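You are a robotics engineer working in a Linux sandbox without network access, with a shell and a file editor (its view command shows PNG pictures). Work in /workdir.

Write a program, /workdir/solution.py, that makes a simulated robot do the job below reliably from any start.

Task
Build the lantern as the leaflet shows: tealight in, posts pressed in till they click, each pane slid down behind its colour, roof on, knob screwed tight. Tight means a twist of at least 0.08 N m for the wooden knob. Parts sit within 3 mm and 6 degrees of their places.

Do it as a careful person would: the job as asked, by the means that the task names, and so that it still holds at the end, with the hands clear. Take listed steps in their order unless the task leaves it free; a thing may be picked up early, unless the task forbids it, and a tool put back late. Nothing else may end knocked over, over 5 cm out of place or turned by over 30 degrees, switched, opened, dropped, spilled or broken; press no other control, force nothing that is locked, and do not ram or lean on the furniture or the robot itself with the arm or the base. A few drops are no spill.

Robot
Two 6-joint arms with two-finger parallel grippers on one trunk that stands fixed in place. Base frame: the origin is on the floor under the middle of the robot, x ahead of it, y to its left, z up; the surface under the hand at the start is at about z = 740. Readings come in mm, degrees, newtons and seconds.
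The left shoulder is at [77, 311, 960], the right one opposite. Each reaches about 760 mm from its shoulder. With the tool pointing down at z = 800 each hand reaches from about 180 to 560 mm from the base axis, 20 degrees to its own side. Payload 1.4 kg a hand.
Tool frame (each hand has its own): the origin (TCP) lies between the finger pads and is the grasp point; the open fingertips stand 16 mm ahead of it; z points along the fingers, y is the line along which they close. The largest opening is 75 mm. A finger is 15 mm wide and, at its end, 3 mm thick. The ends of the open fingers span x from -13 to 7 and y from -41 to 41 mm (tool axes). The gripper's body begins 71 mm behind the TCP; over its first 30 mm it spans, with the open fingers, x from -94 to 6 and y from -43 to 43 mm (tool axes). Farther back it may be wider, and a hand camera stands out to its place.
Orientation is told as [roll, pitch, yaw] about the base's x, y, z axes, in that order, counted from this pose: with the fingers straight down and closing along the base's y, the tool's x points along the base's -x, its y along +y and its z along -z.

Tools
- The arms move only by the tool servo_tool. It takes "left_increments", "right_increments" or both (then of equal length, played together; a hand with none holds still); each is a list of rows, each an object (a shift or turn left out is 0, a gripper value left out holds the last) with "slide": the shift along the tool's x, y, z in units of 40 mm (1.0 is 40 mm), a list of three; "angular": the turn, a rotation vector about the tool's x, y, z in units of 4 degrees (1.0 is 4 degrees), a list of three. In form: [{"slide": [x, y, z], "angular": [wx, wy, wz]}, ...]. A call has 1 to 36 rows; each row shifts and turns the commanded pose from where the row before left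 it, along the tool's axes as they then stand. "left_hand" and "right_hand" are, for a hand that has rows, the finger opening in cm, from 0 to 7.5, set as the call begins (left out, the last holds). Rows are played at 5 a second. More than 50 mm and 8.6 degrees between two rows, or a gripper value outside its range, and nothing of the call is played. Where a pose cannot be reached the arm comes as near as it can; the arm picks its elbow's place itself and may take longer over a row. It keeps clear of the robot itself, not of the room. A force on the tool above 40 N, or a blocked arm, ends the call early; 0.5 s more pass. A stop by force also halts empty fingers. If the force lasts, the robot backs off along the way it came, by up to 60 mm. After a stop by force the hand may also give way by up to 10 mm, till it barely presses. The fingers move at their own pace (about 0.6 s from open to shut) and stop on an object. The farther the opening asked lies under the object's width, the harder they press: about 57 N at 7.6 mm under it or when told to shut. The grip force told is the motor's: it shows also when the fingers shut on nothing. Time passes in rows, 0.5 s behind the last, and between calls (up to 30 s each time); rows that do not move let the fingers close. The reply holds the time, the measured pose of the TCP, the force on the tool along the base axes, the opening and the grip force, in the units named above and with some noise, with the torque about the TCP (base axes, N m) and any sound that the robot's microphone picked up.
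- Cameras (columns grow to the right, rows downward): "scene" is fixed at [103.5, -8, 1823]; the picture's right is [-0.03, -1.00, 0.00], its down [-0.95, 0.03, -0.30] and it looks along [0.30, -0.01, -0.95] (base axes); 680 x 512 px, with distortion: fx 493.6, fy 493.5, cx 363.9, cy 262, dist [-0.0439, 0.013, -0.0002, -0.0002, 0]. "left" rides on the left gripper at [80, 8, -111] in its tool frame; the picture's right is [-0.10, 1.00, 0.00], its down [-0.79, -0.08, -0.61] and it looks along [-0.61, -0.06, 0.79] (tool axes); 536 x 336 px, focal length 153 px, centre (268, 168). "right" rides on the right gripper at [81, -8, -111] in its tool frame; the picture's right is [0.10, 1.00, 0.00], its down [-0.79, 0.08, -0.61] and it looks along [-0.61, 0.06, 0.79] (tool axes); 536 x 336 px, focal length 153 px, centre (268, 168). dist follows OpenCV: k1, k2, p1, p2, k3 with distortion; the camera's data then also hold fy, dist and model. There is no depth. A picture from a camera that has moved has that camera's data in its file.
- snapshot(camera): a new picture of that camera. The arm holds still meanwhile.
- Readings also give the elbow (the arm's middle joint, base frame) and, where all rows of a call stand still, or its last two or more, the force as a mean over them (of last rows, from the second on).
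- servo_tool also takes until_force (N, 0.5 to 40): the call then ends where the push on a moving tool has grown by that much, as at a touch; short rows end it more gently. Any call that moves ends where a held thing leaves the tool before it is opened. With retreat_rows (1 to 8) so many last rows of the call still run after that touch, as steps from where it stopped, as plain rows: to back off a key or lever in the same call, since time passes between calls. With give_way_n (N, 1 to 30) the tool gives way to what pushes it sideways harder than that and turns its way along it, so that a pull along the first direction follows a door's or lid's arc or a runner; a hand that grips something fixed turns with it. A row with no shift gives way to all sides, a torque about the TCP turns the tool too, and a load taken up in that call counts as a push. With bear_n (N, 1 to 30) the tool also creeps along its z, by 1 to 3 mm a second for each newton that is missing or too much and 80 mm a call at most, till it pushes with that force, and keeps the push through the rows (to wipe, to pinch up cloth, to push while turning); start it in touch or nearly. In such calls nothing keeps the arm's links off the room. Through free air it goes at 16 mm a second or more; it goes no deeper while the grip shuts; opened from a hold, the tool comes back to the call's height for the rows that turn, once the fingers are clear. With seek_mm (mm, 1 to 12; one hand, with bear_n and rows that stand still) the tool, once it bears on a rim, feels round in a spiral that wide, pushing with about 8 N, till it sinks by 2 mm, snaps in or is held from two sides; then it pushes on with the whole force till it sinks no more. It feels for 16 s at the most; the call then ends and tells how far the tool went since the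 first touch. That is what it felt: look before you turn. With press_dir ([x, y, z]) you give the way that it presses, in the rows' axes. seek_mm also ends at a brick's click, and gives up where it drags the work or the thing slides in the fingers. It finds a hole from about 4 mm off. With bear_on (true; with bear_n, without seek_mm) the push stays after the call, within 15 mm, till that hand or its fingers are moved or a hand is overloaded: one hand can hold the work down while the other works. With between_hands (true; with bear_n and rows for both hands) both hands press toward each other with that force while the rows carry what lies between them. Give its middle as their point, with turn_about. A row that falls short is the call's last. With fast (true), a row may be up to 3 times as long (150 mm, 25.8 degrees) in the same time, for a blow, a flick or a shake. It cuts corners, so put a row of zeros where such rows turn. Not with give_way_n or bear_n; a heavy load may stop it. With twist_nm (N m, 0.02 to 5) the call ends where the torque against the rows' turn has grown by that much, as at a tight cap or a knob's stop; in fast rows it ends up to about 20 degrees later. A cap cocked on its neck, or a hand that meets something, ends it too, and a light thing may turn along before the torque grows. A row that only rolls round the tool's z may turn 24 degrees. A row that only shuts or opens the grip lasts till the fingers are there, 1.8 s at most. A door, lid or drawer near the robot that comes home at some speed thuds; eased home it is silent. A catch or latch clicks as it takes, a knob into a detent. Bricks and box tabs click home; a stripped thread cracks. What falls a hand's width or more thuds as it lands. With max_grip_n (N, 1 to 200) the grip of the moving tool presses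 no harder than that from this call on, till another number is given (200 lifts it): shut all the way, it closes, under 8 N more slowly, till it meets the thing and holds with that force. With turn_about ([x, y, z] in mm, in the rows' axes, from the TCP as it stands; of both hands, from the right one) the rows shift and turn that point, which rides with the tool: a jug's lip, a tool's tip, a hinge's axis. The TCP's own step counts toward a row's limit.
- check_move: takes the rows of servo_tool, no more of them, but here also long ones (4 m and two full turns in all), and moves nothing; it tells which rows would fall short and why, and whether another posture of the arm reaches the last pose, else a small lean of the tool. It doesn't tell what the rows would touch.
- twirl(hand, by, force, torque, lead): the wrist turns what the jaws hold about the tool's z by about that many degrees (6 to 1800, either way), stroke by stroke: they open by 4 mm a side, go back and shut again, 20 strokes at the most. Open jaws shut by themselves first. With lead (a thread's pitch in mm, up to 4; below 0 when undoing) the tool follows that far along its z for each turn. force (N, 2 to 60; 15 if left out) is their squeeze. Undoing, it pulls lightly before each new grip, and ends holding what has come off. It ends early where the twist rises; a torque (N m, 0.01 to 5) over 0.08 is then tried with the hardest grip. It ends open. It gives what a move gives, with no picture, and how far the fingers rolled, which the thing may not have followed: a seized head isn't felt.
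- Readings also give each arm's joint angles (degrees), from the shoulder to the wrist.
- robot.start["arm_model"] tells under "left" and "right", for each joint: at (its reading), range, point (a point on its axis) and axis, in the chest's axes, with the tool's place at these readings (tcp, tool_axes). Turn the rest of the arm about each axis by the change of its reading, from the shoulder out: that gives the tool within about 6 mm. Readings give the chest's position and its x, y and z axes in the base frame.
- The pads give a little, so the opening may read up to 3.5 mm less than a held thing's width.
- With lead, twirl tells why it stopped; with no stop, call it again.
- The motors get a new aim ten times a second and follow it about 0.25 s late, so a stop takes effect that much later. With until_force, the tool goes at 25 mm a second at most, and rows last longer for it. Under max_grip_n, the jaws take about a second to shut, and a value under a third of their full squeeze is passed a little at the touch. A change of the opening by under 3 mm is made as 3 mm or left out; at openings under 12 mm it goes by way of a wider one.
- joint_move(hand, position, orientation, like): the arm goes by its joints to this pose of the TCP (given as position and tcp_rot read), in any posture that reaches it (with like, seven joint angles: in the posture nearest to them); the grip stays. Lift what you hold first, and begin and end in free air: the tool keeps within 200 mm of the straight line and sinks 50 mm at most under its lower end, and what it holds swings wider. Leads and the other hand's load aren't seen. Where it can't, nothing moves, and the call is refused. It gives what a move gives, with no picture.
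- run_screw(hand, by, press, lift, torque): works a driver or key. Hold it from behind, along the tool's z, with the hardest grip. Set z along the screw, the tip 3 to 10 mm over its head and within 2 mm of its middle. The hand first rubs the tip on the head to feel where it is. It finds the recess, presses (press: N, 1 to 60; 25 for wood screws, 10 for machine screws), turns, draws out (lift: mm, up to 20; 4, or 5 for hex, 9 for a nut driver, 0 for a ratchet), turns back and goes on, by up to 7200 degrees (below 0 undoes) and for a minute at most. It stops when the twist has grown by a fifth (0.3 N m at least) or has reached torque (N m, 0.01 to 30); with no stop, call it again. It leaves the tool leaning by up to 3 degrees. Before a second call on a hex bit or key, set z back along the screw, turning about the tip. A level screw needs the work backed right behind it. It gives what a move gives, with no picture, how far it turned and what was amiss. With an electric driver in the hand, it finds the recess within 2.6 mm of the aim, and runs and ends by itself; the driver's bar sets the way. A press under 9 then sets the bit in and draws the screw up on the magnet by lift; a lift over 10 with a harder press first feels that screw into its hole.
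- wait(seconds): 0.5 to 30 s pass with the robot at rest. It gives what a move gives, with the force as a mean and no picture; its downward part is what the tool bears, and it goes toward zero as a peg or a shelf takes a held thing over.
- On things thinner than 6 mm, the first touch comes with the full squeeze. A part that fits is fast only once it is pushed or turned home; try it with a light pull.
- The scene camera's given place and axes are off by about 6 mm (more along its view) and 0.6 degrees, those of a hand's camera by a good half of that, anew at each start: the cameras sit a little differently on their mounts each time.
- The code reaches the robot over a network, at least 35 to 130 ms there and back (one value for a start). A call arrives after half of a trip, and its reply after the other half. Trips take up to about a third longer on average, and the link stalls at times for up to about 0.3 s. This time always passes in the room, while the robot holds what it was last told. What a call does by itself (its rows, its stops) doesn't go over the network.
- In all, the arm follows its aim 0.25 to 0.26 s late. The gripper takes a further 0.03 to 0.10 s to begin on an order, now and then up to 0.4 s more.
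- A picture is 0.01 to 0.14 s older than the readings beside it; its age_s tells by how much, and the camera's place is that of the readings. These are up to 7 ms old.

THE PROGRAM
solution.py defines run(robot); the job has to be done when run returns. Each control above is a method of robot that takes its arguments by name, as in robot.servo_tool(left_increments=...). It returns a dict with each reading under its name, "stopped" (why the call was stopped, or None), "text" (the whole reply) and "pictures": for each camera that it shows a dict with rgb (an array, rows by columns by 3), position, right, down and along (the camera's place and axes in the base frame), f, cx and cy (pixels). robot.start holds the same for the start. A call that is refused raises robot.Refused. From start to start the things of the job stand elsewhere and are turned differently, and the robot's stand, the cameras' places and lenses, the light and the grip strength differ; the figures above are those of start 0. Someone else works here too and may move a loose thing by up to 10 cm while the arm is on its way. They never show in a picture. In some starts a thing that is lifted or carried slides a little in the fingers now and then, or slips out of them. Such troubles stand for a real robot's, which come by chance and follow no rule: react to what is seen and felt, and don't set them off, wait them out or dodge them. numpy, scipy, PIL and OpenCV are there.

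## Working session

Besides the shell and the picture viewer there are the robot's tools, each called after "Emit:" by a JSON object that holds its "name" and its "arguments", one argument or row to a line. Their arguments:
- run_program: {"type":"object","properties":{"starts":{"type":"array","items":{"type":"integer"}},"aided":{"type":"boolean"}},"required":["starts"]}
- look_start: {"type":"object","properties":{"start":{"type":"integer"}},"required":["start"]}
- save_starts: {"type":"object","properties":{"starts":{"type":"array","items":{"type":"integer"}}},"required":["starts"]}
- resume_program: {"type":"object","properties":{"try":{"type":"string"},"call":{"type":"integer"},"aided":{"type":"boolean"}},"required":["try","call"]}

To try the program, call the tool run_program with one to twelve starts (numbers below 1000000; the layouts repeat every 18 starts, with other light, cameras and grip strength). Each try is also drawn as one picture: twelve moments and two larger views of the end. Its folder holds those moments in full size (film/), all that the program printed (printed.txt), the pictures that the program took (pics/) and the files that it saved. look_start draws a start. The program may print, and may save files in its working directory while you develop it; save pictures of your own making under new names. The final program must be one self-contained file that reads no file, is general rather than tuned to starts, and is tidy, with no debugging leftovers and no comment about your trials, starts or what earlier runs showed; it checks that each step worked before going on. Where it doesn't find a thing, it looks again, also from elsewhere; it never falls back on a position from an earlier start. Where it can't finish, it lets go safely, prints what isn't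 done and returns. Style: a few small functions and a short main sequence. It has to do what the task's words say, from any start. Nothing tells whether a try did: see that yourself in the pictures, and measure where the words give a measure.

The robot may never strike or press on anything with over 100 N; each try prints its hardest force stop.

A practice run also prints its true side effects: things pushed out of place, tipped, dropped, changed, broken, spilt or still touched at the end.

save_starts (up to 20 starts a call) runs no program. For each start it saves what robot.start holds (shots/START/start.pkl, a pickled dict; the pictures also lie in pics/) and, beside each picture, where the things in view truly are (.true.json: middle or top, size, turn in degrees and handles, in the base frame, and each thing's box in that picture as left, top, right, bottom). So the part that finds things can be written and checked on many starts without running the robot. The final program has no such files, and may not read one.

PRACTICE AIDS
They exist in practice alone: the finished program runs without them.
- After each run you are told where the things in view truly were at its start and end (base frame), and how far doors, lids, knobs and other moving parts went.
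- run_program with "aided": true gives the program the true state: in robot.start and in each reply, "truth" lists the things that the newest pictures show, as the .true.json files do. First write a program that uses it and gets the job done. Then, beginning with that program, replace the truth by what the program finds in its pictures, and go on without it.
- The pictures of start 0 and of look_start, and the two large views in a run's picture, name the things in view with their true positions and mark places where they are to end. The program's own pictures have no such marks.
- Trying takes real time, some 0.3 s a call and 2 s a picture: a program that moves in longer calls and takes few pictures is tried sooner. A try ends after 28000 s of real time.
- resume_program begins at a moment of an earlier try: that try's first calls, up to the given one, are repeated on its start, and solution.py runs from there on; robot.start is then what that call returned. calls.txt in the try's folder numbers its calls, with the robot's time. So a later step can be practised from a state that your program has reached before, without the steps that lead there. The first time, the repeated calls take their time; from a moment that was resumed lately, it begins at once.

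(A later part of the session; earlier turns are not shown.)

Emit:
{"name": "run_program", "arguments": {
  "starts": [217,235,253,237,243,246,251,241,271,255,261,264],
  "aided": true
}}

```text
start 217: the program ran to its end; ended at 1053 s after 720 calls; force stops 0; side effects: none; picture: runs/062_start217/film.png
truly, at the start (base frame, mm): beeswax tealight middle [540.0, -383.0, 756.0], turned -108.0 degrees; red glass pane middle [442.0, -265.0, 798.0], turned -90.0 degrees; blue glass pane middle [542.0, -150.0, 798.0], turned -90.0 degrees; yellow glass pane middle [442.0, -155.0, 798.0], turned -90.0 degrees; green glass pane middle [542.0, -260.0, 798.0], turned -90.0 degrees; lantern roof middle [449.0, 230.0, 777.0], turned -82.0 degrees; grooved lantern post middle [553.0, 325.0, 807.0], turned -90.0 degrees; grooved lantern post middle [553.0, 265.0, 807.0], turned -90.0 degrees; grooved lantern post middle [553.0, 205.0, 807.0], turned -90.0 degrees; grooved lantern post middle [553.0, 145.0, 807.0], turned -90.0 degrees; wooden knob middle [496.0, 403.0, 762.0], turned 90.0 degrees; purple moon cloth middle [418.0, 605.0, 763.0], its own corners [[350.0, 643.0, 740.0], [337.0, 532.0, 741.0], [557.0, 514.0, 740.0], [476.0, 714.0, 740.0]], 38% lying open
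truly, at the end (base frame, mm): red glass pane middle [443.0, 10.0, 818.0], turned -90.0 degrees; blue glass pane middle [486.0, -34.0, 818.0], turned -180.0 degrees; lantern roof middle [487.0, 9.0, 891.0], turned -89.0 degrees; grooved lantern post middle [443.0, 53.0, 814.0], turned -91.0 degrees; grooved lantern post middle [443.0, -35.0, 814.0], turned -90.0 degrees; grooved lantern post middle [531.0, -35.0, 814.0], turned -91.0 degrees; wooden knob middle [487.0, 9.0, 927.0], turned 95.0 degrees; slate lantern base middle [487.0, 9.0, 759.0], turned -90.0 degrees; lantern board middle [486.0, 10.0, 752.0], turned -90.0 degrees; lantern leaflet middle [711.0, 23.0, 873.0], turned -91.0 degrees
169 0.95 jump [ 0.3 -0.3 -0.6  0.   0.   0.1] base [ 0.6 -0.5 -0.2]
[716 1045s]     look l 170 0.96 jump [ 0.5  0.  -0.2  0.   0.   0. ] base [ 0.6 -0.5 -0.2]
[717 1045s]     look r 171 0.81 jump [ 0.   0.1  0.  -0.   0.   0. ] base [ 1.1 -1.  -0.3]
[717 1045s]      at_home knob [170, 171] 0.65 () moved [ 0.1  1.4 -0.9  0.   0.1 -0. ] | est [  1.2   0.5 156.9] true [  2.  -1. 158.] tilt 0
The lantern is built.
[717 1045s]     swing lack 0.62 2 [ -4.4  31.4 200.7]
[718 1046s]     swing l [ -3.   31.6 241. ] yaw 3 lean 39 lag [1.4 0.1 0.3]
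[719 1050s]     swing l [-71.  190.6 199.5] yaw -64 lean 56 lag [-1.1  0.5 -0.4]
[720 1053s]     fingers l 0 -> 0.0 43.4
[720 1053s] END cpu 76 wall 1305

start 235: the program ran to its end; ended at 471 s after 283 calls; force stops 0; side effects: none; picture: runs/062_start235/film.png
truly, at the start (base frame, mm): beeswax tealight middle [540.0, -383.0, 756.0], turned -108.0 degrees; red glass pane middle [442.0, -265.0, 798.0], turned -90.0 degrees; blue glass pane middle [542.0, -150.0, 798.0], turned -90.0 degrees; yellow glass pane middle [442.0, -155.0, 798.0], turned -90.0 degrees; green glass pane middle [542.0, -260.0, 798.0], turned -90.0 degrees; lantern roof middle [449.0, 230.0, 777.0], turned -82.0 degrees; grooved lantern post middle [553.0, 325.0, 807.0], turned -90.0 degrees; grooved lantern post middle [553.0, 265.0, 807.0], turned -90.0 degrees; grooved lantern post middle [553.0, 205.0, 807.0], turned -90.0 degrees; grooved lantern post middle [553.0, 145.0, 807.0], turned -90.0 degrees; wooden knob middle [496.0, 403.0, 762.0], turned 90.0 degrees; purple moon cloth middle [418.0, 605.0, 763.0], its own corners [[350.0, 643.0, 740.0], [337.0, 532.0, 741.0], [557.0, 514.0, 740.0], [476.0, 714.0, 740.0]], 38% lying open
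truly, at the end (base frame, mm): beeswax tealight middle [485.0, 10.0, 771.0], turned -168.0 degrees; red glass pane middle [442.0, -265.0, 798.0], turned -90.0 degrees; blue glass pane middle [542.0, -150.0, 798.0], turned -90.0 degrees; yellow glass pane middle [442.0, -155.0, 798.0], turned -90.0 degrees; green glass pane middle [542.0, -260.0, 798.0], turned -90.0 degrees; lantern roof middle [449.0, 230.0, 777.0], turned -82.0 degrees; grooved lantern post middle [553.0, 325.0, 807.0], turned -90.0 degrees; grooved lantern post middle [553.0, 265.0, 807.0], turned -90.0 degrees; grooved lantern post middle [553.0, 205.0, 807.0], turned -90.0 degrees; grooved lantern post middle [553.0, 147.0, 770.0], turned -92.0 degrees; wooden knob middle [496.0, 403.0, 762.0], turned 90.0 degrees; slate lantern base middle [485.0, 10.0, 759.0], turned -90.0 degrees; lantern board middle [485.0, 10.0, 752.0], turned -90.0 degrees; lantern leaflet middle [711.0, 23.0, 873.0], turned -91.0 degrees
0
[280 465s]     look l 98 0.44 jump [ 0.2 -0.  -0.1 -0.   0.  -0. ] base [ 0.1  0.2 -0.1]
[280 465s]      confirm post [98] 0.38 (0.38 0.37) moved [-0.1 -0.3  0.5  0.1  0.3  0.3] | est [ 70.  138.   -0.1] true [ 68. 137.   1.] tilt 90
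the post is not where it was; trying again
Stopped, as the post could not be fitted. Not fitted: post, post, post, post, yellow pane, green pane, red pane, blue pane, roof, knob.
[280 465s]     swing lack 0.85 2 [ 28.5 146.9  23. ]
[281 467s]     swing l [ 28.  146.7  63.1] yaw -8 lean 42 lag [-0.4 -0.3  0. ]
[282 469s]     swing l [-69.4 191.2 197.9] yaw -65 lean 56 lag [ 0.6  1.1 -2.1]
[283 471s]     fingers l 0 -> 0.0 41.9
[283 471s] END cpu 121 wall 526

start 253: the program ran to its end; ended at 947 s after 636 calls; force stops 0; side effects: none; picture: runs/062_start253/film.png
truly, at the start (base frame, mm): beeswax tealight middle [540.0, -383.0, 756.0], turned -108.0 degrees; red glass pane middle [442.0, -265.0, 798.0], turned -90.0 degrees; blue glass pane middle [542.0, -150.0, 798.0], turned -90.0 degrees; yellow glass pane middle [442.0, -155.0, 798.0], turned -90.0 degrees; green glass pane middle [542.0, -260.0, 798.0], turned -90.0 degrees; lantern roof middle [449.0, 230.0, 777.0], turned -82.0 degrees; grooved lantern post middle [553.0, 325.0, 807.0], turned -90.0 degrees; grooved lantern post middle [553.0, 265.0, 807.0], turned -90.0 degrees; grooved lantern post middle [553.0, 205.0, 807.0], turned -90.0 degrees; grooved lantern post middle [553.0, 145.0, 807.0], turned -90.0 degrees; wooden knob middle [496.0, 403.0, 762.0], turned 90.0 degrees; purple moon cloth middle [418.0, 605.0, 763.0], its own corners [[350.0, 643.0, 740.0], [337.0, 532.0, 741.0], [557.0, 514.0, 740.0], [476.0, 714.0, 740.0]], 38% lying open
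truly, at the end (base frame, mm): red glass pane middle [442.0, 8.0, 818.0], turned -90.0 degrees; blue glass pane middle [486.0, -35.0, 818.0], turned -180.0 degrees; lantern roof middle [486.0, 9.0, 891.0], turned -89.0 degrees; grooved lantern post middle [442.0, 53.0, 814.0], turned -90.0 degrees; grooved lantern post middle [443.0, -35.0, 814.0], turned -89.0 degrees; grooved lantern post middle [531.0, -35.0, 814.0], turned -180.0 degrees; wooden knob middle [486.0, 9.0, 927.0], turned 91.0 degrees; slate lantern base middle [486.0, 9.0, 759.0], turned -90.0 degrees; lantern board middle [486.0, 9.0, 752.0], turned -90.0 degrees; lantern leaflet middle [711.0, 23.0, 873.0], turned -91.0 degrees
ook l 148 0.92 jump [ 0.7 -0.  -0.2 -0.   0.1 -0.1] base [ 0.8 -1.4 -0.2]
[632 939s]     look l 149 0.95 jump [ 0.3  0.5  0.2 -0.1 -0.  -0. ] base [ 0.8 -1.4 -0.2]
[633 939s]     look r 150 0.81 jump [-0.   0.1  0.  -0.   0.   0. ] base [ 0.6 -1.5 -0.2]
[633 939s]      at_home knob [149, 150] 0.82 () moved [ 0.5  1.2 -0.  -0.1 -0.   0. ] | est [  1.2  -0.3 157.8] true [  1.  -1. 158.] tilt 0
The lantern is built.
[633 939s]     swing lack 0.71 2 [ -4.2  32.5 196.3]
[634 941s]     swing l [ -3.1  33.  234.3] yaw 3 lean 39 lag [ 1.1  0.5 -2. ]
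[635 944s]     swing l [-72.  190.9 199.7] yaw -64 lean 56 lag [-2.   0.8 -0.3]
[636 947s]     fingers l 0 -> 0.0 8.6
[636 947s] END cpu 70 wall 1207

start 237: the program ran to its end; ended at 909 s after 609 calls; force stops 0; side effects: none; picture: runs/062_start237/film.png
truly, at the start (base frame, mm): beeswax tealight middle [511.0, -470.0, 747.0], turned -77.0 degrees; red glass pane middle [442.0, -265.0, 798.0], turned -90.0 degrees; blue glass pane middle [542.0, -150.0, 798.0], turned -90.0 degrees; yellow glass pane middle [442.0, -155.0, 798.0], turned -90.0 degrees; green glass pane middle [542.0, -260.0, 798.0], turned -90.0 degrees; lantern roof middle [449.0, 230.0, 777.0], turned -82.0 degrees; grooved lantern post middle [553.0, 325.0, 807.0], turned -90.0 degrees; grooved lantern post middle [553.0, 265.0, 807.0], turned -90.0 degrees; grooved lantern post middle [553.0, 205.0, 807.0], turned -90.0 degrees; grooved lantern post middle [553.0, 145.0, 807.0], turned -90.0 degrees; wooden knob middle [461.0, 455.0, 753.0], turned -53.0 degrees; purple moon cloth middle [418.0, 605.0, 763.0], its own corners [[350.0, 643.0, 740.0], [337.0, 532.0, 741.0], [557.0, 514.0, 740.0], [476.0, 714.0, 740.0]], 38% lying open
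truly, at the end (base frame, mm): red glass pane middle [442.0, 9.0, 818.0], turned -90.0 degrees; blue glass pane middle [486.0, -35.0, 818.0], turned 180.0 degrees; lantern roof middle [486.0, 9.0, 891.0], turned -89.0 degrees; grooved lantern post middle [442.0, 54.0, 814.0], turned -90.0 degrees; grooved lantern post middle [442.0, -34.0, 814.0], turned -90.0 degrees; grooved lantern post middle [530.0, -35.0, 814.0], turned -90.0 degrees; wooden knob middle [486.0, 9.0, 927.0], turned 104.0 degrees; slate lantern base middle [486.0, 10.0, 759.0], turned -90.0 degrees; lantern board middle [486.0, 10.0, 752.0], turned -90.0 degrees; lantern leaflet middle [717.0, 10.0, 873.0], turned -91.0 degrees
k l 148 0.88 jump [ 0.5 -0.3 -0.5  0.   0.   0.1] base [ 0.7  0.2 -0.5]
[605 900s]     look l 149 0.97 jump [ 0.6 -0.1 -0.2 -0.   0.1  0.1] base [ 0.8  0.2 -0.4]
[606 900s]     look r 150 0.75 jump [-0.   0.1  0.  -0.   0.   0. ] base [ 0.9 -0.  -0.5]
[606 900s]      at_home knob [149, 150] 0.74 () moved [ 0.1  0.8  0.6 -0.  -0.   0. ] | est [  0.9   0.7 158.4] true [  1.  -1. 158.] tilt 0
The lantern is built.
[606 900s]     swing lack 0.53 2 [ -2.8  35.8 199.7]
[607 902s]     swing l [ 16.5  22.  237.1] yaw 18 lean 37 lag [-1.1  1.1 -2.9]
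[608 906s]     swing l [-71.1 189.3 199.5] yaw -64 lean 56 lag [-1.2 -0.6 -0.5]
[609 909s]     fingers l 0 -> 0.0 27.2
[609 909s] END cpu 72 wall 1167

start 243: the program ran to its end; ended at 972 s after 633 calls; force stops 0; side effects: none; picture: runs/062_start243/film.png
truly, at the start (base frame, mm): beeswax tealight middle [490.0, -386.0, 756.0], turned 2.0 degrees; red glass pane middle [392.0, -315.0, 798.0], turned -90.0 degrees; blue glass pane middle [492.0, -200.0, 798.0], turned -90.0 degrees; yellow glass pane middle [392.0, -205.0, 798.0], turned -90.0 degrees; green glass pane middle [492.0, -310.0, 798.0], turned -90.0 degrees; lantern roof middle [395.0, 191.0, 777.0], turned -127.0 degrees; grooved lantern post middle [503.0, 275.0, 807.0], turned -90.0 degrees; grooved lantern post middle [503.0, 215.0, 807.0], turned -90.0 degrees; grooved lantern post middle [503.0, 155.0, 807.0], turned -90.0 degrees; grooved lantern post middle [503.0, 95.0, 807.0], turned -90.0 degrees; wooden knob middle [452.0, 302.0, 762.0], turned -19.0 degrees; purple moon cloth middle [368.0, 555.0, 763.0], its own corners [[300.0, 593.0, 740.0], [287.0, 482.0, 741.0], [507.0, 464.0, 740.0], [426.0, 664.0, 740.0]], 38% lying open; slate lantern base middle [435.0, -40.0, 759.0], turned -90.0 degrees; lantern board middle [435.0, -40.0, 752.0], turned -90.0 degrees; lantern leaflet middle [670.0, 4.0, 873.0], turned -91.0 degrees
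truly, at the end (base frame, mm): red glass pane middle [393.0, -41.0, 818.0], turned -90.0 degrees; blue glass pane middle [436.0, -86.0, 818.0], turned 180.0 degrees; lantern roof middle [437.0, -41.0, 891.0], turned -179.0 degrees; grooved lantern post middle [393.0, 3.0, 814.0], turned -91.0 degrees; grooved lantern post middle [393.0, -85.0, 814.0], turned -89.0 degrees; grooved lantern post middle [481.0, -85.0, 814.0], turned -89.0 degrees; wooden knob middle [437.0, -41.0, 927.0], turned -175.0 degrees; slate lantern base middle [437.0, -41.0, 759.0], turned -90.0 degrees; lantern board middle [436.0, -41.0, 752.0], turned -90.0 degrees; lantern leaflet middle [670.0, 4.0, 873.0], turned -91.0 degrees
k l 148 0.94 jump [ 0.4 -0.1 -0.2  0.   0.1  0.1] base [ 0.2 -0.2 -0.3]
[629 965s]     look l 149 0.95 jump [ 0.7 -0.2  0.1  0.   0.1  0.1] base [ 0.2 -0.2 -0.3]
[630 965s]     look r 150 0.77 jump [ 0.   0.1  0.1 -0.   0.   0. ] base [ 0.7 -1.8 -0.4]
[630 965s]      at_home knob [149, 150] 0.70 () moved [ 0.5  1.7  0.1 -0.1  0.   0. ] | est [  1.3  -0.2 157.8] true [  2.  -1. 158.] tilt 0
The lantern is built.
[630 965s]     swing lack 0.43 2 [ -1.8  30.1 202.8]
[631 966s]     swing l [  1.3  32.1 240.5] yaw -9 lean 41 lag [ 3.1  2.1 -2.4]
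[632 969s]     swing l [-70.1 190.3 199.5] yaw -64 lean 55 lag [-0.2  0.4 -0.4]
[633 972s]     fingers l 0 -> 0.0 40.2
[633 972s] END cpu 76 wall 1278

start 246: the program ran to its end; ended at 912 s after 608 calls; force stops 0; side effects: none; picture: runs/062_start246/film.png
truly, at the start (base frame, mm): beeswax tealight middle [413.0, -453.0, 747.0], turned -86.0 degrees; red glass pane middle [442.0, -265.0, 798.0], turned -90.0 degrees; blue glass pane middle [542.0, -150.0, 798.0], turned -90.0 degrees; yellow glass pane middle [442.0, -155.0, 798.0], turned -90.0 degrees; green glass pane middle [542.0, -260.0, 798.0], turned -90.0 degrees; lantern roof middle [449.0, 230.0, 777.0], turned -82.0 degrees; grooved lantern post middle [553.0, 325.0, 807.0], turned -90.0 degrees; grooved lantern post middle [553.0, 265.0, 807.0], turned -90.0 degrees; grooved lantern post middle [553.0, 205.0, 807.0], turned -90.0 degrees; grooved lantern post middle [553.0, 145.0, 807.0], turned -90.0 degrees; wooden knob middle [493.0, 391.0, 762.0], turned 45.0 degrees; purple moon cloth middle [418.0, 605.0, 763.0], its own corners [[350.0, 643.0, 740.0], [337.0, 532.0, 741.0], [557.0, 514.0, 740.0], [476.0, 714.0, 740.0]], 38% lying open
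truly, at the end (base frame, mm): red glass pane middle [443.0, 10.0, 818.0], turned -90.0 degrees; blue glass pane middle [486.0, -34.0, 818.0], turned -180.0 degrees; lantern roof middle [487.0, 9.0, 891.0], turned -89.0 degrees; grooved lantern post middle [442.0, 54.0, 814.0], turned -91.0 degrees; grooved lantern post middle [442.0, -34.0, 814.0], turned -90.0 degrees; grooved lantern post middle [530.0, -34.0, 814.0], turned -94.0 degrees; wooden knob middle [487.0, 9.0, 927.0], turned -117.0 degrees; slate lantern base middle [486.0, 10.0, 759.0], turned -90.0 degrees; lantern board middle [486.0, 10.0, 752.0], turned -90.0 degrees; lantern leaflet middle [719.0, 85.0, 873.0], turned -91.0 degrees
]     look l 144 0.93 jump [ 0.5 -0.1 -0.3  0.   0.   0. ] base [0.5 0.2 0.1]
[604 903s]     look l 145 0.98 jump [ 0.5 -0.1 -0.2  0.   0.   0.1] base [0.5 0.3 0.1]
[605 903s]     look r 146 0.87 jump [-0.   0.   0.1 -0.   0.   0. ] base [ 1.   0.5 -0. ]
[605 903s]      at_home knob [145, 146] 0.70 () moved [ 0.7  0.8  0.1 -0.   0.  -0. ] | est [  1.7   1.2 157.9] true [  2.  -1. 158.] tilt 0
The lantern is built.
[605 903s]     swing lack 0.47 2 [ -3.1  36.5 202.3]
[606 905s]     swing l [  3.2  34.1 244.5] yaw 19 lean 35 lag [1.3 1.5 0.8]
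[607 909s]     swing l [-72.  189.9 198.5] yaw -64 lean 55 lag [-1.9 -0.1 -1.6]
[608 912s]     fingers l 0 -> 0.0 35.3
[608 912s] END cpu 54 wall 1192

start 251: the program ran to its end; ended at 967 s after 638 calls; force stops 0; side effects: none; picture: runs/062_start251/film.png
truly, at the start (base frame, mm): beeswax tealight middle [534.0, -398.0, 754.0], turned -126.0 degrees; red glass pane middle [442.0, -265.0, 798.0], turned -90.0 degrees; blue glass pane middle [542.0, -150.0, 798.0], turned -90.0 degrees; yellow glass pane middle [442.0, -155.0, 798.0], turned -90.0 degrees; green glass pane middle [542.0, -260.0, 798.0], turned -90.0 degrees; lantern roof middle [449.0, 230.0, 777.0], turned -82.0 degrees; grooved lantern post middle [553.0, 325.0, 807.0], turned -90.0 degrees; grooved lantern post middle [553.0, 265.0, 807.0], turned -90.0 degrees; grooved lantern post middle [553.0, 205.0, 807.0], turned -90.0 degrees; grooved lantern post middle [553.0, 145.0, 807.0], turned -90.0 degrees; wooden knob middle [494.0, 429.0, 753.0], turned 33.0 degrees; purple moon cloth middle [418.0, 605.0, 763.0], its own corners [[350.0, 643.0, 740.0], [337.0, 532.0, 741.0], [557.0, 514.0, 740.0], [476.0, 714.0, 740.0]], 38% lying open
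truly, at the end (base frame, mm): red glass pane middle [442.0, 9.0, 818.0], turned -90.0 degrees; blue glass pane middle [486.0, -35.0, 818.0], turned 180.0 degrees; lantern roof middle [486.0, 10.0, 891.0], turned -89.0 degrees; grooved lantern post middle [442.0, 54.0, 814.0], turned -90.0 degrees; grooved lantern post middle [442.0, -34.0, 814.0], turned -90.0 degrees; grooved lantern post middle [530.0, -34.0, 814.0], turned -90.0 degrees; wooden knob middle [486.0, 10.0, 927.0], turned -165.0 degrees; slate lantern base middle [486.0, 10.0, 759.0], turned -90.0 degrees; lantern board middle [486.0, 10.0, 752.0], turned -90.0 degrees; lantern leaflet middle [718.0, 4.0, 873.0], turned -91.0 degrees
look l 148 0.94 jump [ 0.1  0.2 -0.  -0.   0.   0. ] base [ 0.4  0.4 -0. ]
[634 958s]     look l 149 0.98 jump [-0.   0.4 -0.  -0.1 -0.   0. ] base [0.5 0.3 0. ]
[635 958s]     look r 150 0.79 jump [ 0.   0.1  0.  -0.   0.   0. ] base [ 0.7  0.  -0. ]
[635 958s]      at_home knob [149, 150] 0.79 () moved [-0.2  0.9  0.4 -0.   0.1 -0. ] | est [  0.5   0.9 158.2] true [  1.   0. 158.] tilt 0
The lantern is built.
[635 958s]     swing lack 0.55 2 [ -5.1  36.6 199.4]
[636 960s]     swing l [  3.5  31.5 243.2] yaw 18 lean 36 lag [-0.3  1.7  1.1]
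[637 964s]     swing l [-70.8 191.1 200.5] yaw -64 lean 56 lag [-0.8  1.   0.6]
[638 967s]     fingers l 0 -> 0.0 30.1
[638 967s] END cpu 72 wall 1213

start 241: the program ran to its end; ended at 876 s after 604 calls; force stops 0; side effects: none; picture: runs/062_start241/film.png
truly, at the start (base frame, mm): beeswax tealight middle [525.0, -405.0, 756.0], turned -90.0 degrees; red glass pane middle [442.0, -315.0, 798.0], turned -90.0 degrees; blue glass pane middle [542.0, -200.0, 798.0], turned -90.0 degrees; yellow glass pane middle [442.0, -205.0, 798.0], turned -90.0 degrees; green glass pane middle [542.0, -310.0, 798.0], turned -90.0 degrees; lantern roof middle [433.0, 194.0, 777.0], turned 4.0 degrees; grooved lantern post middle [553.0, 275.0, 807.0], turned -90.0 degrees; grooved lantern post middle [553.0, 215.0, 807.0], turned -90.0 degrees; grooved lantern post middle [553.0, 155.0, 807.0], turned -90.0 degrees; grooved lantern post middle [553.0, 95.0, 807.0], turned -90.0 degrees; wooden knob middle [495.0, 392.0, 753.0], turned 23.0 degrees; purple moon cloth middle [418.0, 555.0, 763.0], its own corners [[350.0, 593.0, 740.0], [337.0, 482.0, 741.0], [557.0, 464.0, 740.0], [476.0, 664.0, 740.0]], 38% lying open
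truly, at the end (base frame, mm): red glass pane middle [442.0, -41.0, 818.0], turned -90.0 degrees; blue glass pane middle [486.0, -85.0, 818.0], turned 180.0 degrees; lantern roof middle [486.0, -41.0, 891.0], turned 1.0 degrees; grooved lantern post middle [442.0, 3.0, 814.0], turned -90.0 degrees; grooved lantern post middle [442.0, -85.0, 814.0], turned -90.0 degrees; grooved lantern post middle [530.0, -85.0, 814.0], turned -90.0 degrees; wooden knob middle [486.0, -41.0, 927.0], turned 153.0 degrees; slate lantern base middle [486.0, -41.0, 759.0], turned -90.0 degrees; lantern board middle [486.0, -40.0, 752.0], turned -90.0 degrees; lantern leaflet middle [711.0, -51.0, 873.0], turned -92.0 degrees
 l 140 0.91 jump [ 0.2 -0.  -0.1  0.   0.   0. ] base [ 0.4 -0.7 -0.4]
[600 869s]     look l 141 0.92 jump [ 1.2 -0.8 -0.1  0.1  0.1  0.1] base [ 0.4 -0.7 -0.4]
[601 869s]     look r 142 0.77 jump [-0.   0.1  0.1 -0.   0.   0. ] base [ 0.9 -1.1 -0.3]
[601 869s]      at_home knob [141, 142] 0.78 () moved [ 0.4  1.6 -0.1  0.  -0.  -0. ] | est [  1.3   0.5 157.7] true [  1.  -1. 158.] tilt 0
The lantern is built.
[601 869s]     swing lack 0.52 2 [ -0.4  38.  199.9]
[602 870s]     swing l [  2.5  37.8 238.3] yaw -10 lean 41 lag [ 2.9 -0.3 -1.6]
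[603 873s]     swing l [-70.3 191.  198.9] yaw -64 lean 55 lag [-0.2  1.  -1. ]
[604 876s]     fingers l 0 -> 0.0 40.8
[604 876s] END cpu 52 wall 1111

start 271: the program ran to its end; ended at 952 s after 656 calls; force stops 0; side effects: none; picture: runs/062_start271/film.png
truly, at the start (base frame, mm): beeswax tealight middle [540.0, -383.0, 756.0], turned -108.0 degrees; red glass pane middle [442.0, -265.0, 798.0], turned -90.0 degrees; blue glass pane middle [542.0, -150.0, 798.0], turned -90.0 degrees; yellow glass pane middle [442.0, -155.0, 798.0], turned -90.0 degrees; green glass pane middle [542.0, -260.0, 798.0], turned -90.0 degrees; lantern roof middle [449.0, 230.0, 777.0], turned -82.0 degrees; grooved lantern post middle [553.0, 325.0, 807.0], turned -90.0 degrees; grooved lantern post middle [553.0, 265.0, 807.0], turned -90.0 degrees; grooved lantern post middle [553.0, 205.0, 807.0], turned -90.0 degrees; grooved lantern post middle [553.0, 145.0, 807.0], turned -90.0 degrees; wooden knob middle [496.0, 403.0, 762.0], turned 90.0 degrees; purple moon cloth middle [418.0, 605.0, 763.0], its own corners [[350.0, 643.0, 740.0], [337.0, 532.0, 741.0], [557.0, 514.0, 740.0], [476.0, 714.0, 740.0]], 38% lying open
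truly, at the end (base frame, mm): red glass pane middle [443.0, 9.0, 818.0], turned -90.0 degrees; blue glass pane middle [486.0, -34.0, 818.0], turned -180.0 degrees; lantern roof middle [487.0, 9.0, 891.0], turned -89.0 degrees; grooved lantern post middle [443.0, 53.0, 814.0], turned -90.0 degrees; grooved lantern post middle [443.0, -35.0, 814.0], turned -90.0 degrees; grooved lantern post middle [531.0, -35.0, 814.0], turned -90.0 degrees; wooden knob middle [487.0, 9.0, 927.0], turned 74.0 degrees; slate lantern base middle [487.0, 9.0, 759.0], turned -90.0 degrees; lantern board middle [486.0, 10.0, 752.0], turned -90.0 degrees; lantern leaflet middle [711.0, 23.0, 873.0], turned -91.0 degrees
ok l 153 0.94 jump [ 0.4 -0.4 -0.5  0.1  0.1  0.1] base [ 1.1 -0.7 -0.3]
[652 944s]     look l 154 0.94 jump [ 0.4  0.  -0.1 -0.   0.   0. ] base [ 1.1 -0.7 -0.3]
[653 944s]     look r 155 0.78 jump [ 0.   0.   0.1 -0.  -0.   0. ] base [ 1.4 -0.7 -0.3]
[653 944s]      at_home knob [154, 155] 0.81 () moved [ 0.5  1.4  0.3 -0.1 -0.   0. ] | est [  1.9   0.7 158. ] true [  2.  -1. 158.] tilt 0
The lantern is built.
[653 944s]     swing lack 0.68 2 [ -4.4  32.9 196.8]
[654 946s]     swing l [ -3.4  32.7 234.2] yaw 3 lean 39 lag [ 1.  -0.2 -2.6]
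[655 949s]     swing l [-71.2 191.  198.5] yaw -65 lean 55 lag [-1.1  0.9 -1.6]
[656 952s]     fingers l 0 -> 0.0 10.6
[656 952s] END cpu 71 wall 1198

start 255: the program ran to its end; ended at 932 s after 623 calls; force stops 0; side effects: none; picture: runs/062_start255/film.png
truly, at the start (base frame, mm): beeswax tealight middle [511.0, -470.0, 747.0], turned -77.0 degrees; red glass pane middle [442.0, -265.0, 798.0], turned -90.0 degrees; blue glass pane middle [542.0, -150.0, 798.0], turned -90.0 degrees; yellow glass pane middle [442.0, -155.0, 798.0], turned -90.0 degrees; green glass pane middle [542.0, -260.0, 798.0], turned -90.0 degrees; lantern roof middle [449.0, 230.0, 777.0], turned -82.0 degrees; grooved lantern post middle [553.0, 325.0, 807.0], turned -90.0 degrees; grooved lantern post middle [553.0, 265.0, 807.0], turned -90.0 degrees; grooved lantern post middle [553.0, 205.0, 807.0], turned -90.0 degrees; grooved lantern post middle [553.0, 145.0, 807.0], turned -90.0 degrees; wooden knob middle [461.0, 455.0, 753.0], turned -53.0 degrees; purple moon cloth middle [418.0, 605.0, 763.0], its own corners [[350.0, 643.0, 740.0], [337.0, 532.0, 741.0], [557.0, 514.0, 740.0], [476.0, 714.0, 740.0]], 38% lying open
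truly, at the end (base frame, mm): red glass pane middle [443.0, 9.0, 818.0], turned -90.0 degrees; blue glass pane middle [487.0, -35.0, 818.0], turned -180.0 degrees; green glass pane middle [487.0, 53.0, 818.0], turned -180.0 degrees; lantern roof middle [487.0, 9.0, 891.0], turned -89.0 degrees; grooved lantern post middle [443.0, 53.0, 814.0], turned -90.0 degrees; grooved lantern post middle [443.0, -35.0, 814.0], turned -90.0 degrees; grooved lantern post middle [531.0, 53.0, 814.0], turned -90.0 degrees; grooved lantern post middle [531.0, -35.0, 814.0], turned -90.0 degrees; wooden knob middle [487.0, 9.0, 927.0], turned 107.0 degrees; slate lantern base middle [487.0, 9.0, 759.0], turned -90.0 degrees; lantern board middle [486.0, 9.0, 752.0], turned -90.0 degrees; lantern leaflet middle [717.0, 10.0, 873.0], turned -91.0 degrees
ok l 152 0.86 jump [ 0.2 -0.3 -0.3  0.1  0.   0. ] base [ 1.5 -1.1 -0.4]
[619 924s]     look l 153 0.96 jump [ 0.9  0.3  0.  -0.   0.   0. ] base [ 1.5 -1.1 -0.4]
[620 924s]     look r 154 0.78 jump [ 0.   0.1  0.1 -0.   0.   0. ] base [ 1.2 -1.7 -0.4]
[620 924s]      at_home knob [153, 154] 0.75 () moved [-0.4  1.3 -0.  -0.   0.  -0. ] | est [  0.8  -0.4 157.7] true [  2.  -1. 158.] tilt 0
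The lantern is built.
[620 924s]     swing lack 0.66 2 [ -3.   29.8 198.6]
[621 926s]     swing l [ -0.8  29.6 236.8] yaw 6 lean 39 lag [ 2.  -0.1 -1.7]
[622 929s]     swing l [-72.7 188.9 199.7] yaw -64 lean 55 lag [-2.8 -1.  -0.4]
[623 932s]     fingers l 0 -> 0.0 19.0
[623 932s] END cpu 75 wall 1217

start 261: the program ran to its end; ended at 1025 s after 644 calls; force stops 0; side effects: none; picture: runs/062_start261/film.png
truly, at the start (base frame, mm): beeswax tealight middle [490.0, -386.0, 756.0], turned 2.0 degrees; red glass pane middle [392.0, -315.0, 798.0], turned -90.0 degrees; blue glass pane middle [492.0, -200.0, 798.0], turned -90.0 degrees; yellow glass pane middle [392.0, -205.0, 798.0], turned -90.0 degrees; green glass pane middle [492.0, -310.0, 798.0], turned -90.0 degrees; lantern roof middle [395.0, 191.0, 777.0], turned -127.0 degrees; grooved lantern post middle [503.0, 275.0, 807.0], turned -90.0 degrees; grooved lantern post middle [503.0, 215.0, 807.0], turned -90.0 degrees; grooved lantern post middle [503.0, 155.0, 807.0], turned -90.0 degrees; grooved lantern post middle [503.0, 95.0, 807.0], turned -90.0 degrees; wooden knob middle [452.0, 302.0, 762.0], turned -19.0 degrees; purple moon cloth middle [368.0, 555.0, 763.0], its own corners [[300.0, 593.0, 740.0], [287.0, 482.0, 741.0], [507.0, 464.0, 740.0], [426.0, 664.0, 740.0]], 38% lying open
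truly, at the end (base frame, mm): red glass pane middle [392.0, -40.0, 818.0], turned -90.0 degrees; blue glass pane middle [436.0, -85.0, 818.0], turned 180.0 degrees; green glass pane middle [437.0, 3.0, 818.0], turned 180.0 degrees; lantern roof middle [437.0, -41.0, 891.0], turned 91.0 degrees; grooved lantern post middle [393.0, 3.0, 814.0], turned -91.0 degrees; grooved lantern post middle [393.0, -85.0, 814.0], turned -90.0 degrees; grooved lantern post middle [481.0, 3.0, 814.0], turned -90.0 degrees; grooved lantern post middle [481.0, -85.0, 814.0], turned -91.0 degrees; wooden knob middle [437.0, -41.0, 927.0], turned 179.0 degrees; slate lantern base middle [437.0, -41.0, 759.0], turned -90.0 degrees; lantern board middle [436.0, -41.0, 752.0], turned -90.0 degrees; lantern leaflet middle [670.0, 4.0, 873.0], turned -91.0 degrees
0.93 jump [ 0.4 -0.3 -0.2  0.1  0.1  0.1] base [ 1.3 -0.   0.9]
[640 1017s]     look l 149 0.96 jump [ 1.1 -0.3 -0.   0.   0.1  0.1] base [ 1.3 -0.   0.9]
[641 1017s]     look r 150 0.79 jump [ 0.   0.1  0.1 -0.   0.   0. ] base [ 1.1 -1.5 -0.4]
[641 1017s]      at_home knob [149, 150] 0.74 () moved [ 0.   1.6  0.1 -0.1 -0.  -0. ] | est [  1.1   0.1 157.9] true [  2.  -1. 158.] tilt 0
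The lantern is built.
[641 1017s]     swing lack 0.47 2 [ -0.6  38.6 202.5]
[642 1019s]     swing l [ -0.4  38.6 240.8] yaw -9 lean 40 lag [ 0.1  0.  -1.7]
[643 1022s]     swing l [-71.2 191.3 199.7] yaw -64 lean 56 lag [-1.2  1.3 -0.3]
[644 1025s]     fingers l 0 -> 0.0 29.1
[644 1025s] END cpu 84 wall 1248

start 264: the program ran to its end; ended at 1030 s after 691 calls; force stops 0; side effects: none; picture: runs/062_start264/film.png
truly, at the start (base frame, mm): beeswax tealight middle [413.0, -453.0, 747.0], turned -86.0 degrees; red glass pane middle [442.0, -265.0, 798.0], turned -90.0 degrees; blue glass pane middle [542.0, -150.0, 798.0], turned -90.0 degrees; yellow glass pane middle [442.0, -155.0, 798.0], turned -90.0 degrees; green glass pane middle [542.0, -260.0, 798.0], turned -90.0 degrees; lantern roof middle [449.0, 230.0, 777.0], turned -82.0 degrees; grooved lantern post middle [553.0, 325.0, 807.0], turned -90.0 degrees; grooved lantern post middle [553.0, 265.0, 807.0], turned -90.0 degrees; grooved lantern post middle [553.0, 205.0, 807.0], turned -90.0 degrees; grooved lantern post middle [553.0, 145.0, 807.0], turned -90.0 degrees; wooden knob middle [493.0, 391.0, 762.0], turned 45.0 degrees; purple moon cloth middle [418.0, 605.0, 763.0], its own corners [[350.0, 643.0, 740.0], [337.0, 532.0, 741.0], [557.0, 514.0, 740.0], [476.0, 714.0, 740.0]], 38% lying open
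truly, at the end (base frame, mm): red glass pane middle [443.0, 9.0, 818.0], turned -90.0 degrees; blue glass pane middle [487.0, -35.0, 818.0], turned -180.0 degrees; green glass pane middle [487.0, 54.0, 818.0], turned 180.0 degrees; lantern roof middle [487.0, 9.0, 891.0], turned -89.0 degrees; grooved lantern post middle [443.0, 53.0, 814.0], turned -90.0 degrees; grooved lantern post middle [443.0, -35.0, 814.0], turned -90.0 degrees; grooved lantern post middle [531.0, -35.0, 814.0], turned -90.0 degrees; wooden knob middle [487.0, 9.0, 927.0], turned -155.0 degrees; slate lantern base middle [487.0, 9.0, 759.0], turned -90.0 degrees; lantern board middle [486.0, 10.0, 752.0], turned -90.0 degrees; lantern leaflet middle [719.0, 85.0, 873.0], turned -91.0 degrees
 0.90 jump [ 0.4 -0.2 -0.4  0.1  0.1  0.1] base [ 0.5 -0.7  0.1]
[687 1021s]     look l 179 0.98 jump [ 0.7  0.1 -0.3 -0.   0.   0.1] base [ 0.5 -0.7  0.1]
[688 1021s]     look r 180 0.80 jump [ 0.   0.1  0.1 -0.   0.   0. ] base [ 1.3 -1.5 -0.2]
[688 1021s]      at_home knob [179, 180] 0.73 () moved [ 0.2  1.7  0.2  0.1  0.  -0. ] | est [  1.5   0.2 158. ] true [  2.  -1. 158.] tilt 0
The lantern is built.
[688 1021s]     swing lack 0.64 2 [ -4.8  31.4 198.1]
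[689 1023s]     swing l [ -3.5  32.  237.2] yaw 5 lean 39 lag [ 1.3  0.7 -0.9]
[690 1027s]     swing l [-70.7 191.3 198.9] yaw -64 lean 55 lag [-0.6  1.3 -1.2]
[691 1030s]     fingers l 0 -> 0.0 33.2
[691 1030s] END cpu 81 wall 1283
```

```bash
cd /workdir; for d in runs/062_*; do echo "$d: $(awk '/=====/{p=$4} /trying again/{printf "%s: %s | ", p, $0} /plan knob/{printf "[%s %s %s %s %s] ", $5,$7,$9,$12,$14}' $d/printed.txt | sed 's/; trying again//g' | cut -c1-500)"; done; sed -n '/===== post 1/,$p' runs/062_start235/printed.txt | grep -v "swing lack\|look [lr]" | cut -c1-185 | head -75
```

```text
runs/062_start217: tealight: the tealight does not sit in its place | [inf 45   ] [2.2 1 42 15 40] 
runs/062_start235: post: the post is not in the fingers | post: the left arm met something | post: the post is not where it was | post: the post is not where it was | post: the post is not where it was | post: the post is not where it was | post: the post is not where it was | post: the post is not where it was | post: the post is not where it was | post: the post is not where it was | post: the post is not where it was | post: the post is not where it was | 
runs/062_start237: [inf 41   ] [5.7 76 -29 30 60] 
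runs/062_start241: [5.4 -69 -29 -0 60] 
runs/062_start243: [inf 46   ] [5.2 75 -30 -0 60] 
runs/062_start246: [6.3 -112 -28 30 60] 
runs/062_start251: [inf 42   ] [5.1 74 -29 30 60] 
runs/062_start253: [inf 41   ] [2.3 2 42 15 40] 
runs/062_start255: [inf 44   ] [3.7 76 0 15 88] 
runs/062_start261: [inf 52   ] [5.2 75 -29 -0 60] 
runs/062_start264: tealight: the tealight does not sit in its place | tealight: the tealight does not sit in its place | [inf 52   ] [3.7 76 1 15 88] 
runs/062_start271: roof: the left arm met something | [inf 42   ] [3.0 14 42 15 40] 
[63 82s] ===== post 1
[63 82s]   plan post 1.0 yaw -0 lean 50 -> yaw -0 lean 50 cpu 11
[64 85s]     swing l [ 65.  135.9 117.3] yaw -1 lean 50 lag [-1.1  0.9  1.3]
[65 85s]      confirm post [22] 0.75 (0.75 0.78) moved [ 0.5  0.5  0.4 -0.1 -0.2  0.2] | est [ 68.5 135.5  38.4] true [ 68. 135.  38.] tilt 0
[67 86s]      confirm post [23] 0.82 (0.82 0.79) moved [ 0.4 -0.1 -2.3 -0.  -0.5  0.4] | est [ 68.9 135.5  36.1] true [ 68. 135.  38.] tilt 0
[69 88s]      confirm post [24] 0.84 (0.84 0.83) moved [ 0.2 -0.1 -0.2  0.1  0.4  0.1] | est [ 69.1 135.4  36. ] true [ 68. 135.  38.] tilt 0
[70 89s]     settled [-0.3 -0.   0.1] [ 0.2 -0.  -0.1] lag [-0.9 -0.1  1. ]
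[71 90s]     fingers l 0 -> 15.4 55.2
the post is not in the fingers; trying again
[74 93s]    !! stopped in row 1 (left hand): the held thing left the tool; the commanded pose is now the measured one []
the left arm met something; trying again
[76 97s]     swing l [-30.9 340.  120.5] yaw 0 lean 10 lag [ 1.3 -0.2  1.4]
[77 97s]    spot roof 26 True [-35.7 220.8 -19.3  -1.1  -0.    8. ] [70.9 70.7 69.1 59.3  5.6  2.7]
[78 99s]     swing l [-40.6 219.7  87.8] yaw -0 lean 10 lag [-0.2  0.6  2.2]
[79 99s]    spot roof 27 True [-36.  221.  -18.5   0.2  -0.4   8.1] [72.7 72.5 65.2 36.5 11.3  7.9 72.7]
[80 101s]     swing l [-31.3 339.1 116.9] yaw 1 lean 10 lag [ 1.  -1.1 -2.2]
[81 101s]    spot knob 28 True [  26.2  401.7   -7.3  111.4   28.4 -111.2] [67.7 74.6 81.8 64.8 80.2 76.8]
[82 104s]     swing l [ 27.  391.4  36.8] yaw 1 lean 10 lag [-0.5  1.3  2.1]
[83 104s]    spot knob 29 True [  26.1  402.    -7.8  111.3   27.8 -111.9] [83.4 68.5 58.6 82.7 63.2 80.4 83.5]
[84 107s]     swing l [ 36.8 323.3 159.4] yaw 0 lean 13 lag [-0.8 -0.3 -2.7]
[85 108s]     swing l [-10.6 136.9 212.2] yaw -0 lean 25 lag [-1.8  1.6 -0.8]
[86 108s]    spot post 30 True [ 127.3  135.1   -5.7 -122.    -0.1  128. ] [74.  66.4 67.9 62.4 58.9 62.8  9.2 42.4]
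[87 114s]     swing l [ 79.8 159.6  68. ] yaw -89 lean 25 lag [0.8 0.4 0.8]
[88 114s]    spot post 31 True [ 54.  167.5   3.5  84.9  56.  -83.4] [68.1 68.5 64.  53.5 59.2 43.3 50.1]
[88 114s]   plan post 5.1 yaw -111 lean -30 -> yaw -90 lean 60 cpu 19
[89 117s]     swing l [ 32.1 102.6  63.8] yaw -111 lean -29 lag [ 2.7 -1.5  1.9]
[90 117s]      confirm post [32] 0.00 (0.00 0.01) moved [ 0.2 -0.2 -0.2 -0.4 -0.1 -0. ] | est [ 37.5 124.4   3.5] true [ 68. 137.   1.] tilt 90
the post is not where it was; trying again
[93 124s]     swing l [ -5.2 125.5 141.3] yaw -0 lean 10 lag [-0.3  0.5 -1.5]
[94 124s]    spot post 33 True [ 125.5  135.5   -9.   120.3   -4.6 -133.8] [75.5 67.6 57.8 54.7 40.2 58.8  2.1  2.6]
[95 129s]     swing l [ 69.2 155.  125.8] yaw -69 lean 20 lag [-1.   1.3  0.5]
[96 130s]     swing l [ 76.8 160.5  68. ] yaw -90 lean 24 lag [-0.7  0.9  1.6]
[97 130s]    spot post 34 False [ 125.5  135.5   -9.   120.3   -4.6 -133.8] [62.2 60.8 41.3 39.6 40.5 49.9 49.5]
[98 133s]     swing l [ 72.1 152.5 122.7] yaw -72 lean 21 lag [ 0.6 -2.1 -2.2]
[99 136s]     swing l [ -5.1 124.1 141.4] yaw -0 lean 10 lag [-0.1 -0.9 -1.4]
[100 136s]    spot post 35 True [ 127.1  135.4   -4.  -123.6   -0.   127. ] [73.9 63.6 50.  27.4 54.3 48.3  5.1  5.6]
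[101 140s]     swing l [ 65.1 151.  132.3] yaw -63 lean 19 lag [-1.2 -0.1  1.1]
[102 142s]     swing l [ 77.3 159.7  66.2] yaw -89 lean 25 lag [-1.5  0.5 -1.7]
[103 142s]    spot post 36 False [ 127.1  135.4   -4.  -123.6   -0.   127. ] [49.3 61.2 48.9 62.7 60.9 57.6 44.6]
[104 146s]     swing l [ 67.9 177.6 218.9] yaw -80 lean 26 lag [ 1.   0.3 -2. ]
[105 148s]     swing l [ 88.1 236.8 231.8] yaw -56 lean 27 lag [0.2 0.1 1.1]
[106 150s]     swing l [-31.8 340.1 116.7] yaw -1 lean 10 lag [ 0.4 -0.1 -2.3]
[107 150s]    spot post 37 False None [71.8 71.9 69.7 69.8 65.3 52.6 10.   9.6]
[108 152s]     swing l [-40.7 440.8 120.5] yaw 0 lean 10 lag [1.5 0.6 1.5]
[109 152s]    spot post 38 False None [53.9 50.5 23.4 21.3 22.3 19.7 12.1 11. ]
[110 155s]     swing l [-61.7 221.4 116.1] yaw -0 lean 10 lag [ 0.6  1.1 -2.9]
[111 155s]    spot post 39 False None [35.8 24.3 36.  22.  25.2 26.5 10.5  9.7]
[112 157s]     swing l [-144.1  331.5  118.4] yaw 1 lean 10 lag [-1.9  1.1 -0.7]
[113 157s]    spot post 40 True [ -12.5  278.5    1.2  120.4    9.6 -130.8] [44.7 49.1 38.6 45.6 39.2 41.6  9.6  7.9]
[114 162s]     swing l [-59.8 278.7  80.2] yaw -89 lean 10 lag [0.5 1.5 1.4]
[115 162s]    spot post 41 True [ 117.2  133.6   -4.1 -127.7   -0.3  126.2] [79.8 75.6 75.7 75.6 76.3 80.5 30.9]
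[115 162s]   plan post inf  cpu 31
[116 169s]     swing l [-16.3 230.   97.7] yaw -48 lean 16 lag [-0.6 -0.9 -1.1]
[117 171s]     swing l [ 33.5 133.3  59.2] yaw -1 lean 45 lag [-0.8 -0.6  0.5]
[118 171s]      confirm post [42] 0.67 (0.67 0.66) moved [-0.8  3.5  3.8  1.   1.6 -2.2] | est [ 70.3 137.2  -0.9] true [ 68. 137.   1.] tilt 90
[120 173s]      confirm post [43] 0.52 (0.52 0.51) moved [ 0.2  0.6  0.3  0.3 -0.   0.2] | est [ 70.5 137.8  -0.6] true [ 68. 137.   1.] tilt 90
[122 174s]      confirm post [44] 0.33 (0.33 0.33) moved [-0.3 -0.   0.6 -0.4  0.3  0.1] | est [ 70.2 137.8   0. ] true [ 68. 137.   1.] tilt 90
the post is not where it was; trying again
[125 179s]     swing l [ -6.  138.8 120. ] yaw -0 lean 25 lag [ 0.4  0.7 -2.7]
[126 179s]    spot post 45 True [ 118.4  135.3   -3.5 -125.2    3.1  127.6] [75.9 41.3 38.2 50.3 36.6 60.  75.8 47.9]
[127 183s]     swing l [ 58.8 156.9 165.8] yaw -66 lean 20 lag [ 0.8 -0.1  1. ]
[128 185s]     swing l [ 71.3 159.5  68.4] yaw -90 lean 25 lag [1.2 0.1 0.4]
[129 185s]    spot post 46 False [ 118.4  135.3   -3.5 -125.2    3.1  127.6] [42.5 54.5 41.8 52.4 39.6 53.2 52.7]
[130 188s]     swing l [ 52.  158.6 119.5] yaw -69 lean 19 lag [ 0.6 -0.1 -2.5]
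[131 191s]     swing l [ -6.5 135.  117.5] yaw -0 lean 25 lag [-0.9  0.9 -1.2]
[132 191s]    spot post 47 True [ 118.8  134.5   -4.  -124.9    3.3  127.9] [75.6 79.7 68.4 74.5 57.6 70.8 78.  79.5]
[133 195s]     swing l [ 54.4 159.1 120.4] yaw -72 lean 19 lag [1.4 0.4 0.6]
[134 196s]     swing l [ 70.2 159.7  69.7] yaw -90 lean 25 lag [-0.3  1.   1.9]
[135 196s]    spot post 48 False [ 118.8  134.5   -4.  -124.9    3.3  127.9] [55.9 53.2 36.9 46.4 48.6 56.4 48.6]
[136 200s]     swing l [ 21.1 146.6 128.4] yaw -75 lean 21 lag [ 1.1 -0.7 -1.8]
[137 203s]     swing l [-32.9 339.6 117.9] yaw -1 lean 10 lag [-0.7 -0.8 -1.1]
[138 203s]    spot post 49 True [ 118.7  133.    -4.5 -127.3    1.3  125.9] [71.3 64.6 71.7 68.7 64.1 55.2 63.3 71.2]
[139 209s]     swing l [ 21.1 145.6 126.1] yaw -75 lean 21 lag [ 1.   0.5 -0.1]
[140 210s]     swing l [ 72.5 156.7  66.8] yaw -90 lean 25 lag [2.1 0.4 1.2]
[141 210s]    spot post 50 False [ 118.7  133.    -4.5 -127.3    1.3  125.9] [63.9 53.7 50.1 39.8 51.4 43.3 63.6]
```

```bash
cd /workdir; sed -n '/===== post 1/,$p' runs/062_start235/printed.txt | grep  "confirm\|plan\|trying" | cut -c1-165 | sed -n 16,70p; RAW=1 python src/lv.py 062_start235 1 3 25 30 31 34 41 42 43 44 98
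```

```text
[164 260s]      confirm post [57] 0.15 (0.15 0.05) moved [-0.6 26.7 19.7 -7.4 -2.3  0.9] | est [ 66.3 149.9  15.6] true [ 68. 137.   1.] tilt 90
the post is not where it was; trying again
[171 272s]   plan post inf  cpu 59
[174 281s]      confirm post [60] 0.65 (0.65 0.65) moved [ 0.4  2.2  1.2  0.7 -0.5  0.6] | est [ 70.1 136.2  -0.3] true [ 68. 137.   1.] tilt 90
[176 282s]      confirm post [61] 0.54 (0.54 0.55) moved [-0.1 -0.1  0.1 -0.4  0.1  0.2] | est [ 70.  136.1  -0.2] true [ 68. 137.   1.] tilt 90
[178 284s]      confirm post [62] 0.26 (0.26 0.35) moved [ 0.1  0.4  0.2 -0.6  0.2  0.1] | est [ 70.1 136.5  -0. ] true [ 68. 137.   1.] tilt 90
the post is not where it was; trying again
[185 295s]   plan post inf  cpu 66
[188 304s]      confirm post [65] 0.66 (0.66 0.65) moved [ 0.9  1.4  1.9  0.1 -0.7  1. ] | est [ 70.2 135.9  -0.2] true [ 68. 137.   1.] tilt 90
[190 305s]      confirm post [66] 0.56 (0.56 0.57) moved [-0.4  0.3 -0.2  0.4 -0.2  0.1] | est [ 69.9 136.2  -0.4] true [ 68. 137.   1.] tilt 90
[192 307s]      confirm post [67] 0.33 (0.33 0.33) moved [-0.2  0.6  0.8  0.1  0.4  0.2] | est [ 69.6 136.9   0.4] true [ 68. 137.   1.] tilt 90
the post is not where it was; trying again
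[199 317s]   plan post inf  cpu 73
[202 327s]      confirm post [70] 0.70 (0.70 0.66) moved [ 0.9  2.5  1.9  1.4 -0.2  0.5] | est [ 70.  136.7  -0.6] true [ 68. 137.   1.] tilt 90
[204 328s]      confirm post [71] 0.57 (0.57 0.57) moved [ 0.3  1.4  0.1 -0.1  0.   0.3] | est [ 70.3 138.1  -0.4] true [ 68. 137.   1.] tilt 90
[206 329s]      confirm post [72] 0.30 (0.30 0.32) moved [-0.  -0.3  0.4 -0.4  0.3  0.2] | est [ 70.3 137.8   0. ] true [ 68. 137.   1.] tilt 90
the post is not where it was; trying again
[213 340s]   plan post inf  cpu 80
[216 349s]      confirm post [75] 0.66 (0.66 0.67) moved [ 0.7  1.5  1.7  0.4 -0.5  0.7] | est [ 69.7 136.5  -0.2] true [ 68. 137.   1.] tilt 90
[218 350s]      confirm post [76] 0.55 (0.55 0.56) moved [ 0.   0.1 -0.1  0.1 -0.1  0.2] | est [ 69.8 136.6  -0.3] true [ 68. 137.   1.] tilt 90
[220 352s]      confirm post [77] 0.38 (0.38 0.40) moved [ 0.1  0.  -0.9  0.2 -0.5  0.2] | est [ 69.9 136.6  -1.2] true [ 68. 137.   1.] tilt 90
the post is not where it was; trying again
[233 375s]   plan post inf  cpu 90
[236 386s]      confirm post [82] 0.60 (0.60 0.60) moved [ 0.6  1.8  1.6 -0.3 -1.   1.3] | est [ 70.4 136.1  -0.6] true [ 68. 137.   1.] tilt 90
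[238 387s]      confirm post [83] 0.58 (0.58 0.59) moved [ 0.   0.5  0.2  0.5  0.2 -0. ] | est [ 70.4 136.6  -0.4] true [ 68. 137.   1.] tilt 90
[240 389s]      confirm post [84] 0.33 (0.33 0.35) moved [-0.2 -0.3  0.4 -0.5  0.3  0.2] | est [ 70.2 136.3   0. ] true [ 68. 137.   1.] tilt 90
the post is not where it was; trying again
[247 400s]   plan post inf  cpu 99
[250 410s]      confirm post [87] 0.59 (0.59 0.61) moved [ 1.   2.9  2.3 -0.7  0.4  0.1] | est [ 70.3 136.3  -0.5] true [ 68. 137.   1.] tilt 90
[252 412s]      confirm post [88] 0.61 (0.61 0.64) moved [-0.   2.  -0.   0.1  0.   0. ] | est [ 70.2 138.3  -0.5] true [ 68. 137.   1.] tilt 90
[254 413s]      confirm post [89] 0.33 (0.33 0.33) moved [-0.3  0.2  0.6  0.3  0.3  0.3] | est [ 69.9 138.5   0.1] true [ 68. 137.   1.] tilt 90
the post is not where it was; trying again
[273 452s]   plan post inf  cpu 116
[276 462s]      confirm post [96] 0.55 (0.55 0.62) moved [ 1.3  2.8  2.4 -1.9  0.7 -0.2] | est [ 70.3 136.2  -0.6] true [ 68. 137.   1.] tilt 90
[278 464s]      confirm post [97] 0.56 (0.56 0.53) moved [-0.2  2.2  0.   0.9 -0.2  0.1] | est [ 70.1 138.4  -0.6] true [ 68. 137.   1.] tilt 90
[280 465s]      confirm post [98] 0.38 (0.38 0.37) moved [-0.1 -0.3  0.5  0.1  0.3  0.3] | est [ 70.  138.   -0.1] true [ 68. 137.   1.] tilt 90
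the post is not where it was; trying again
```

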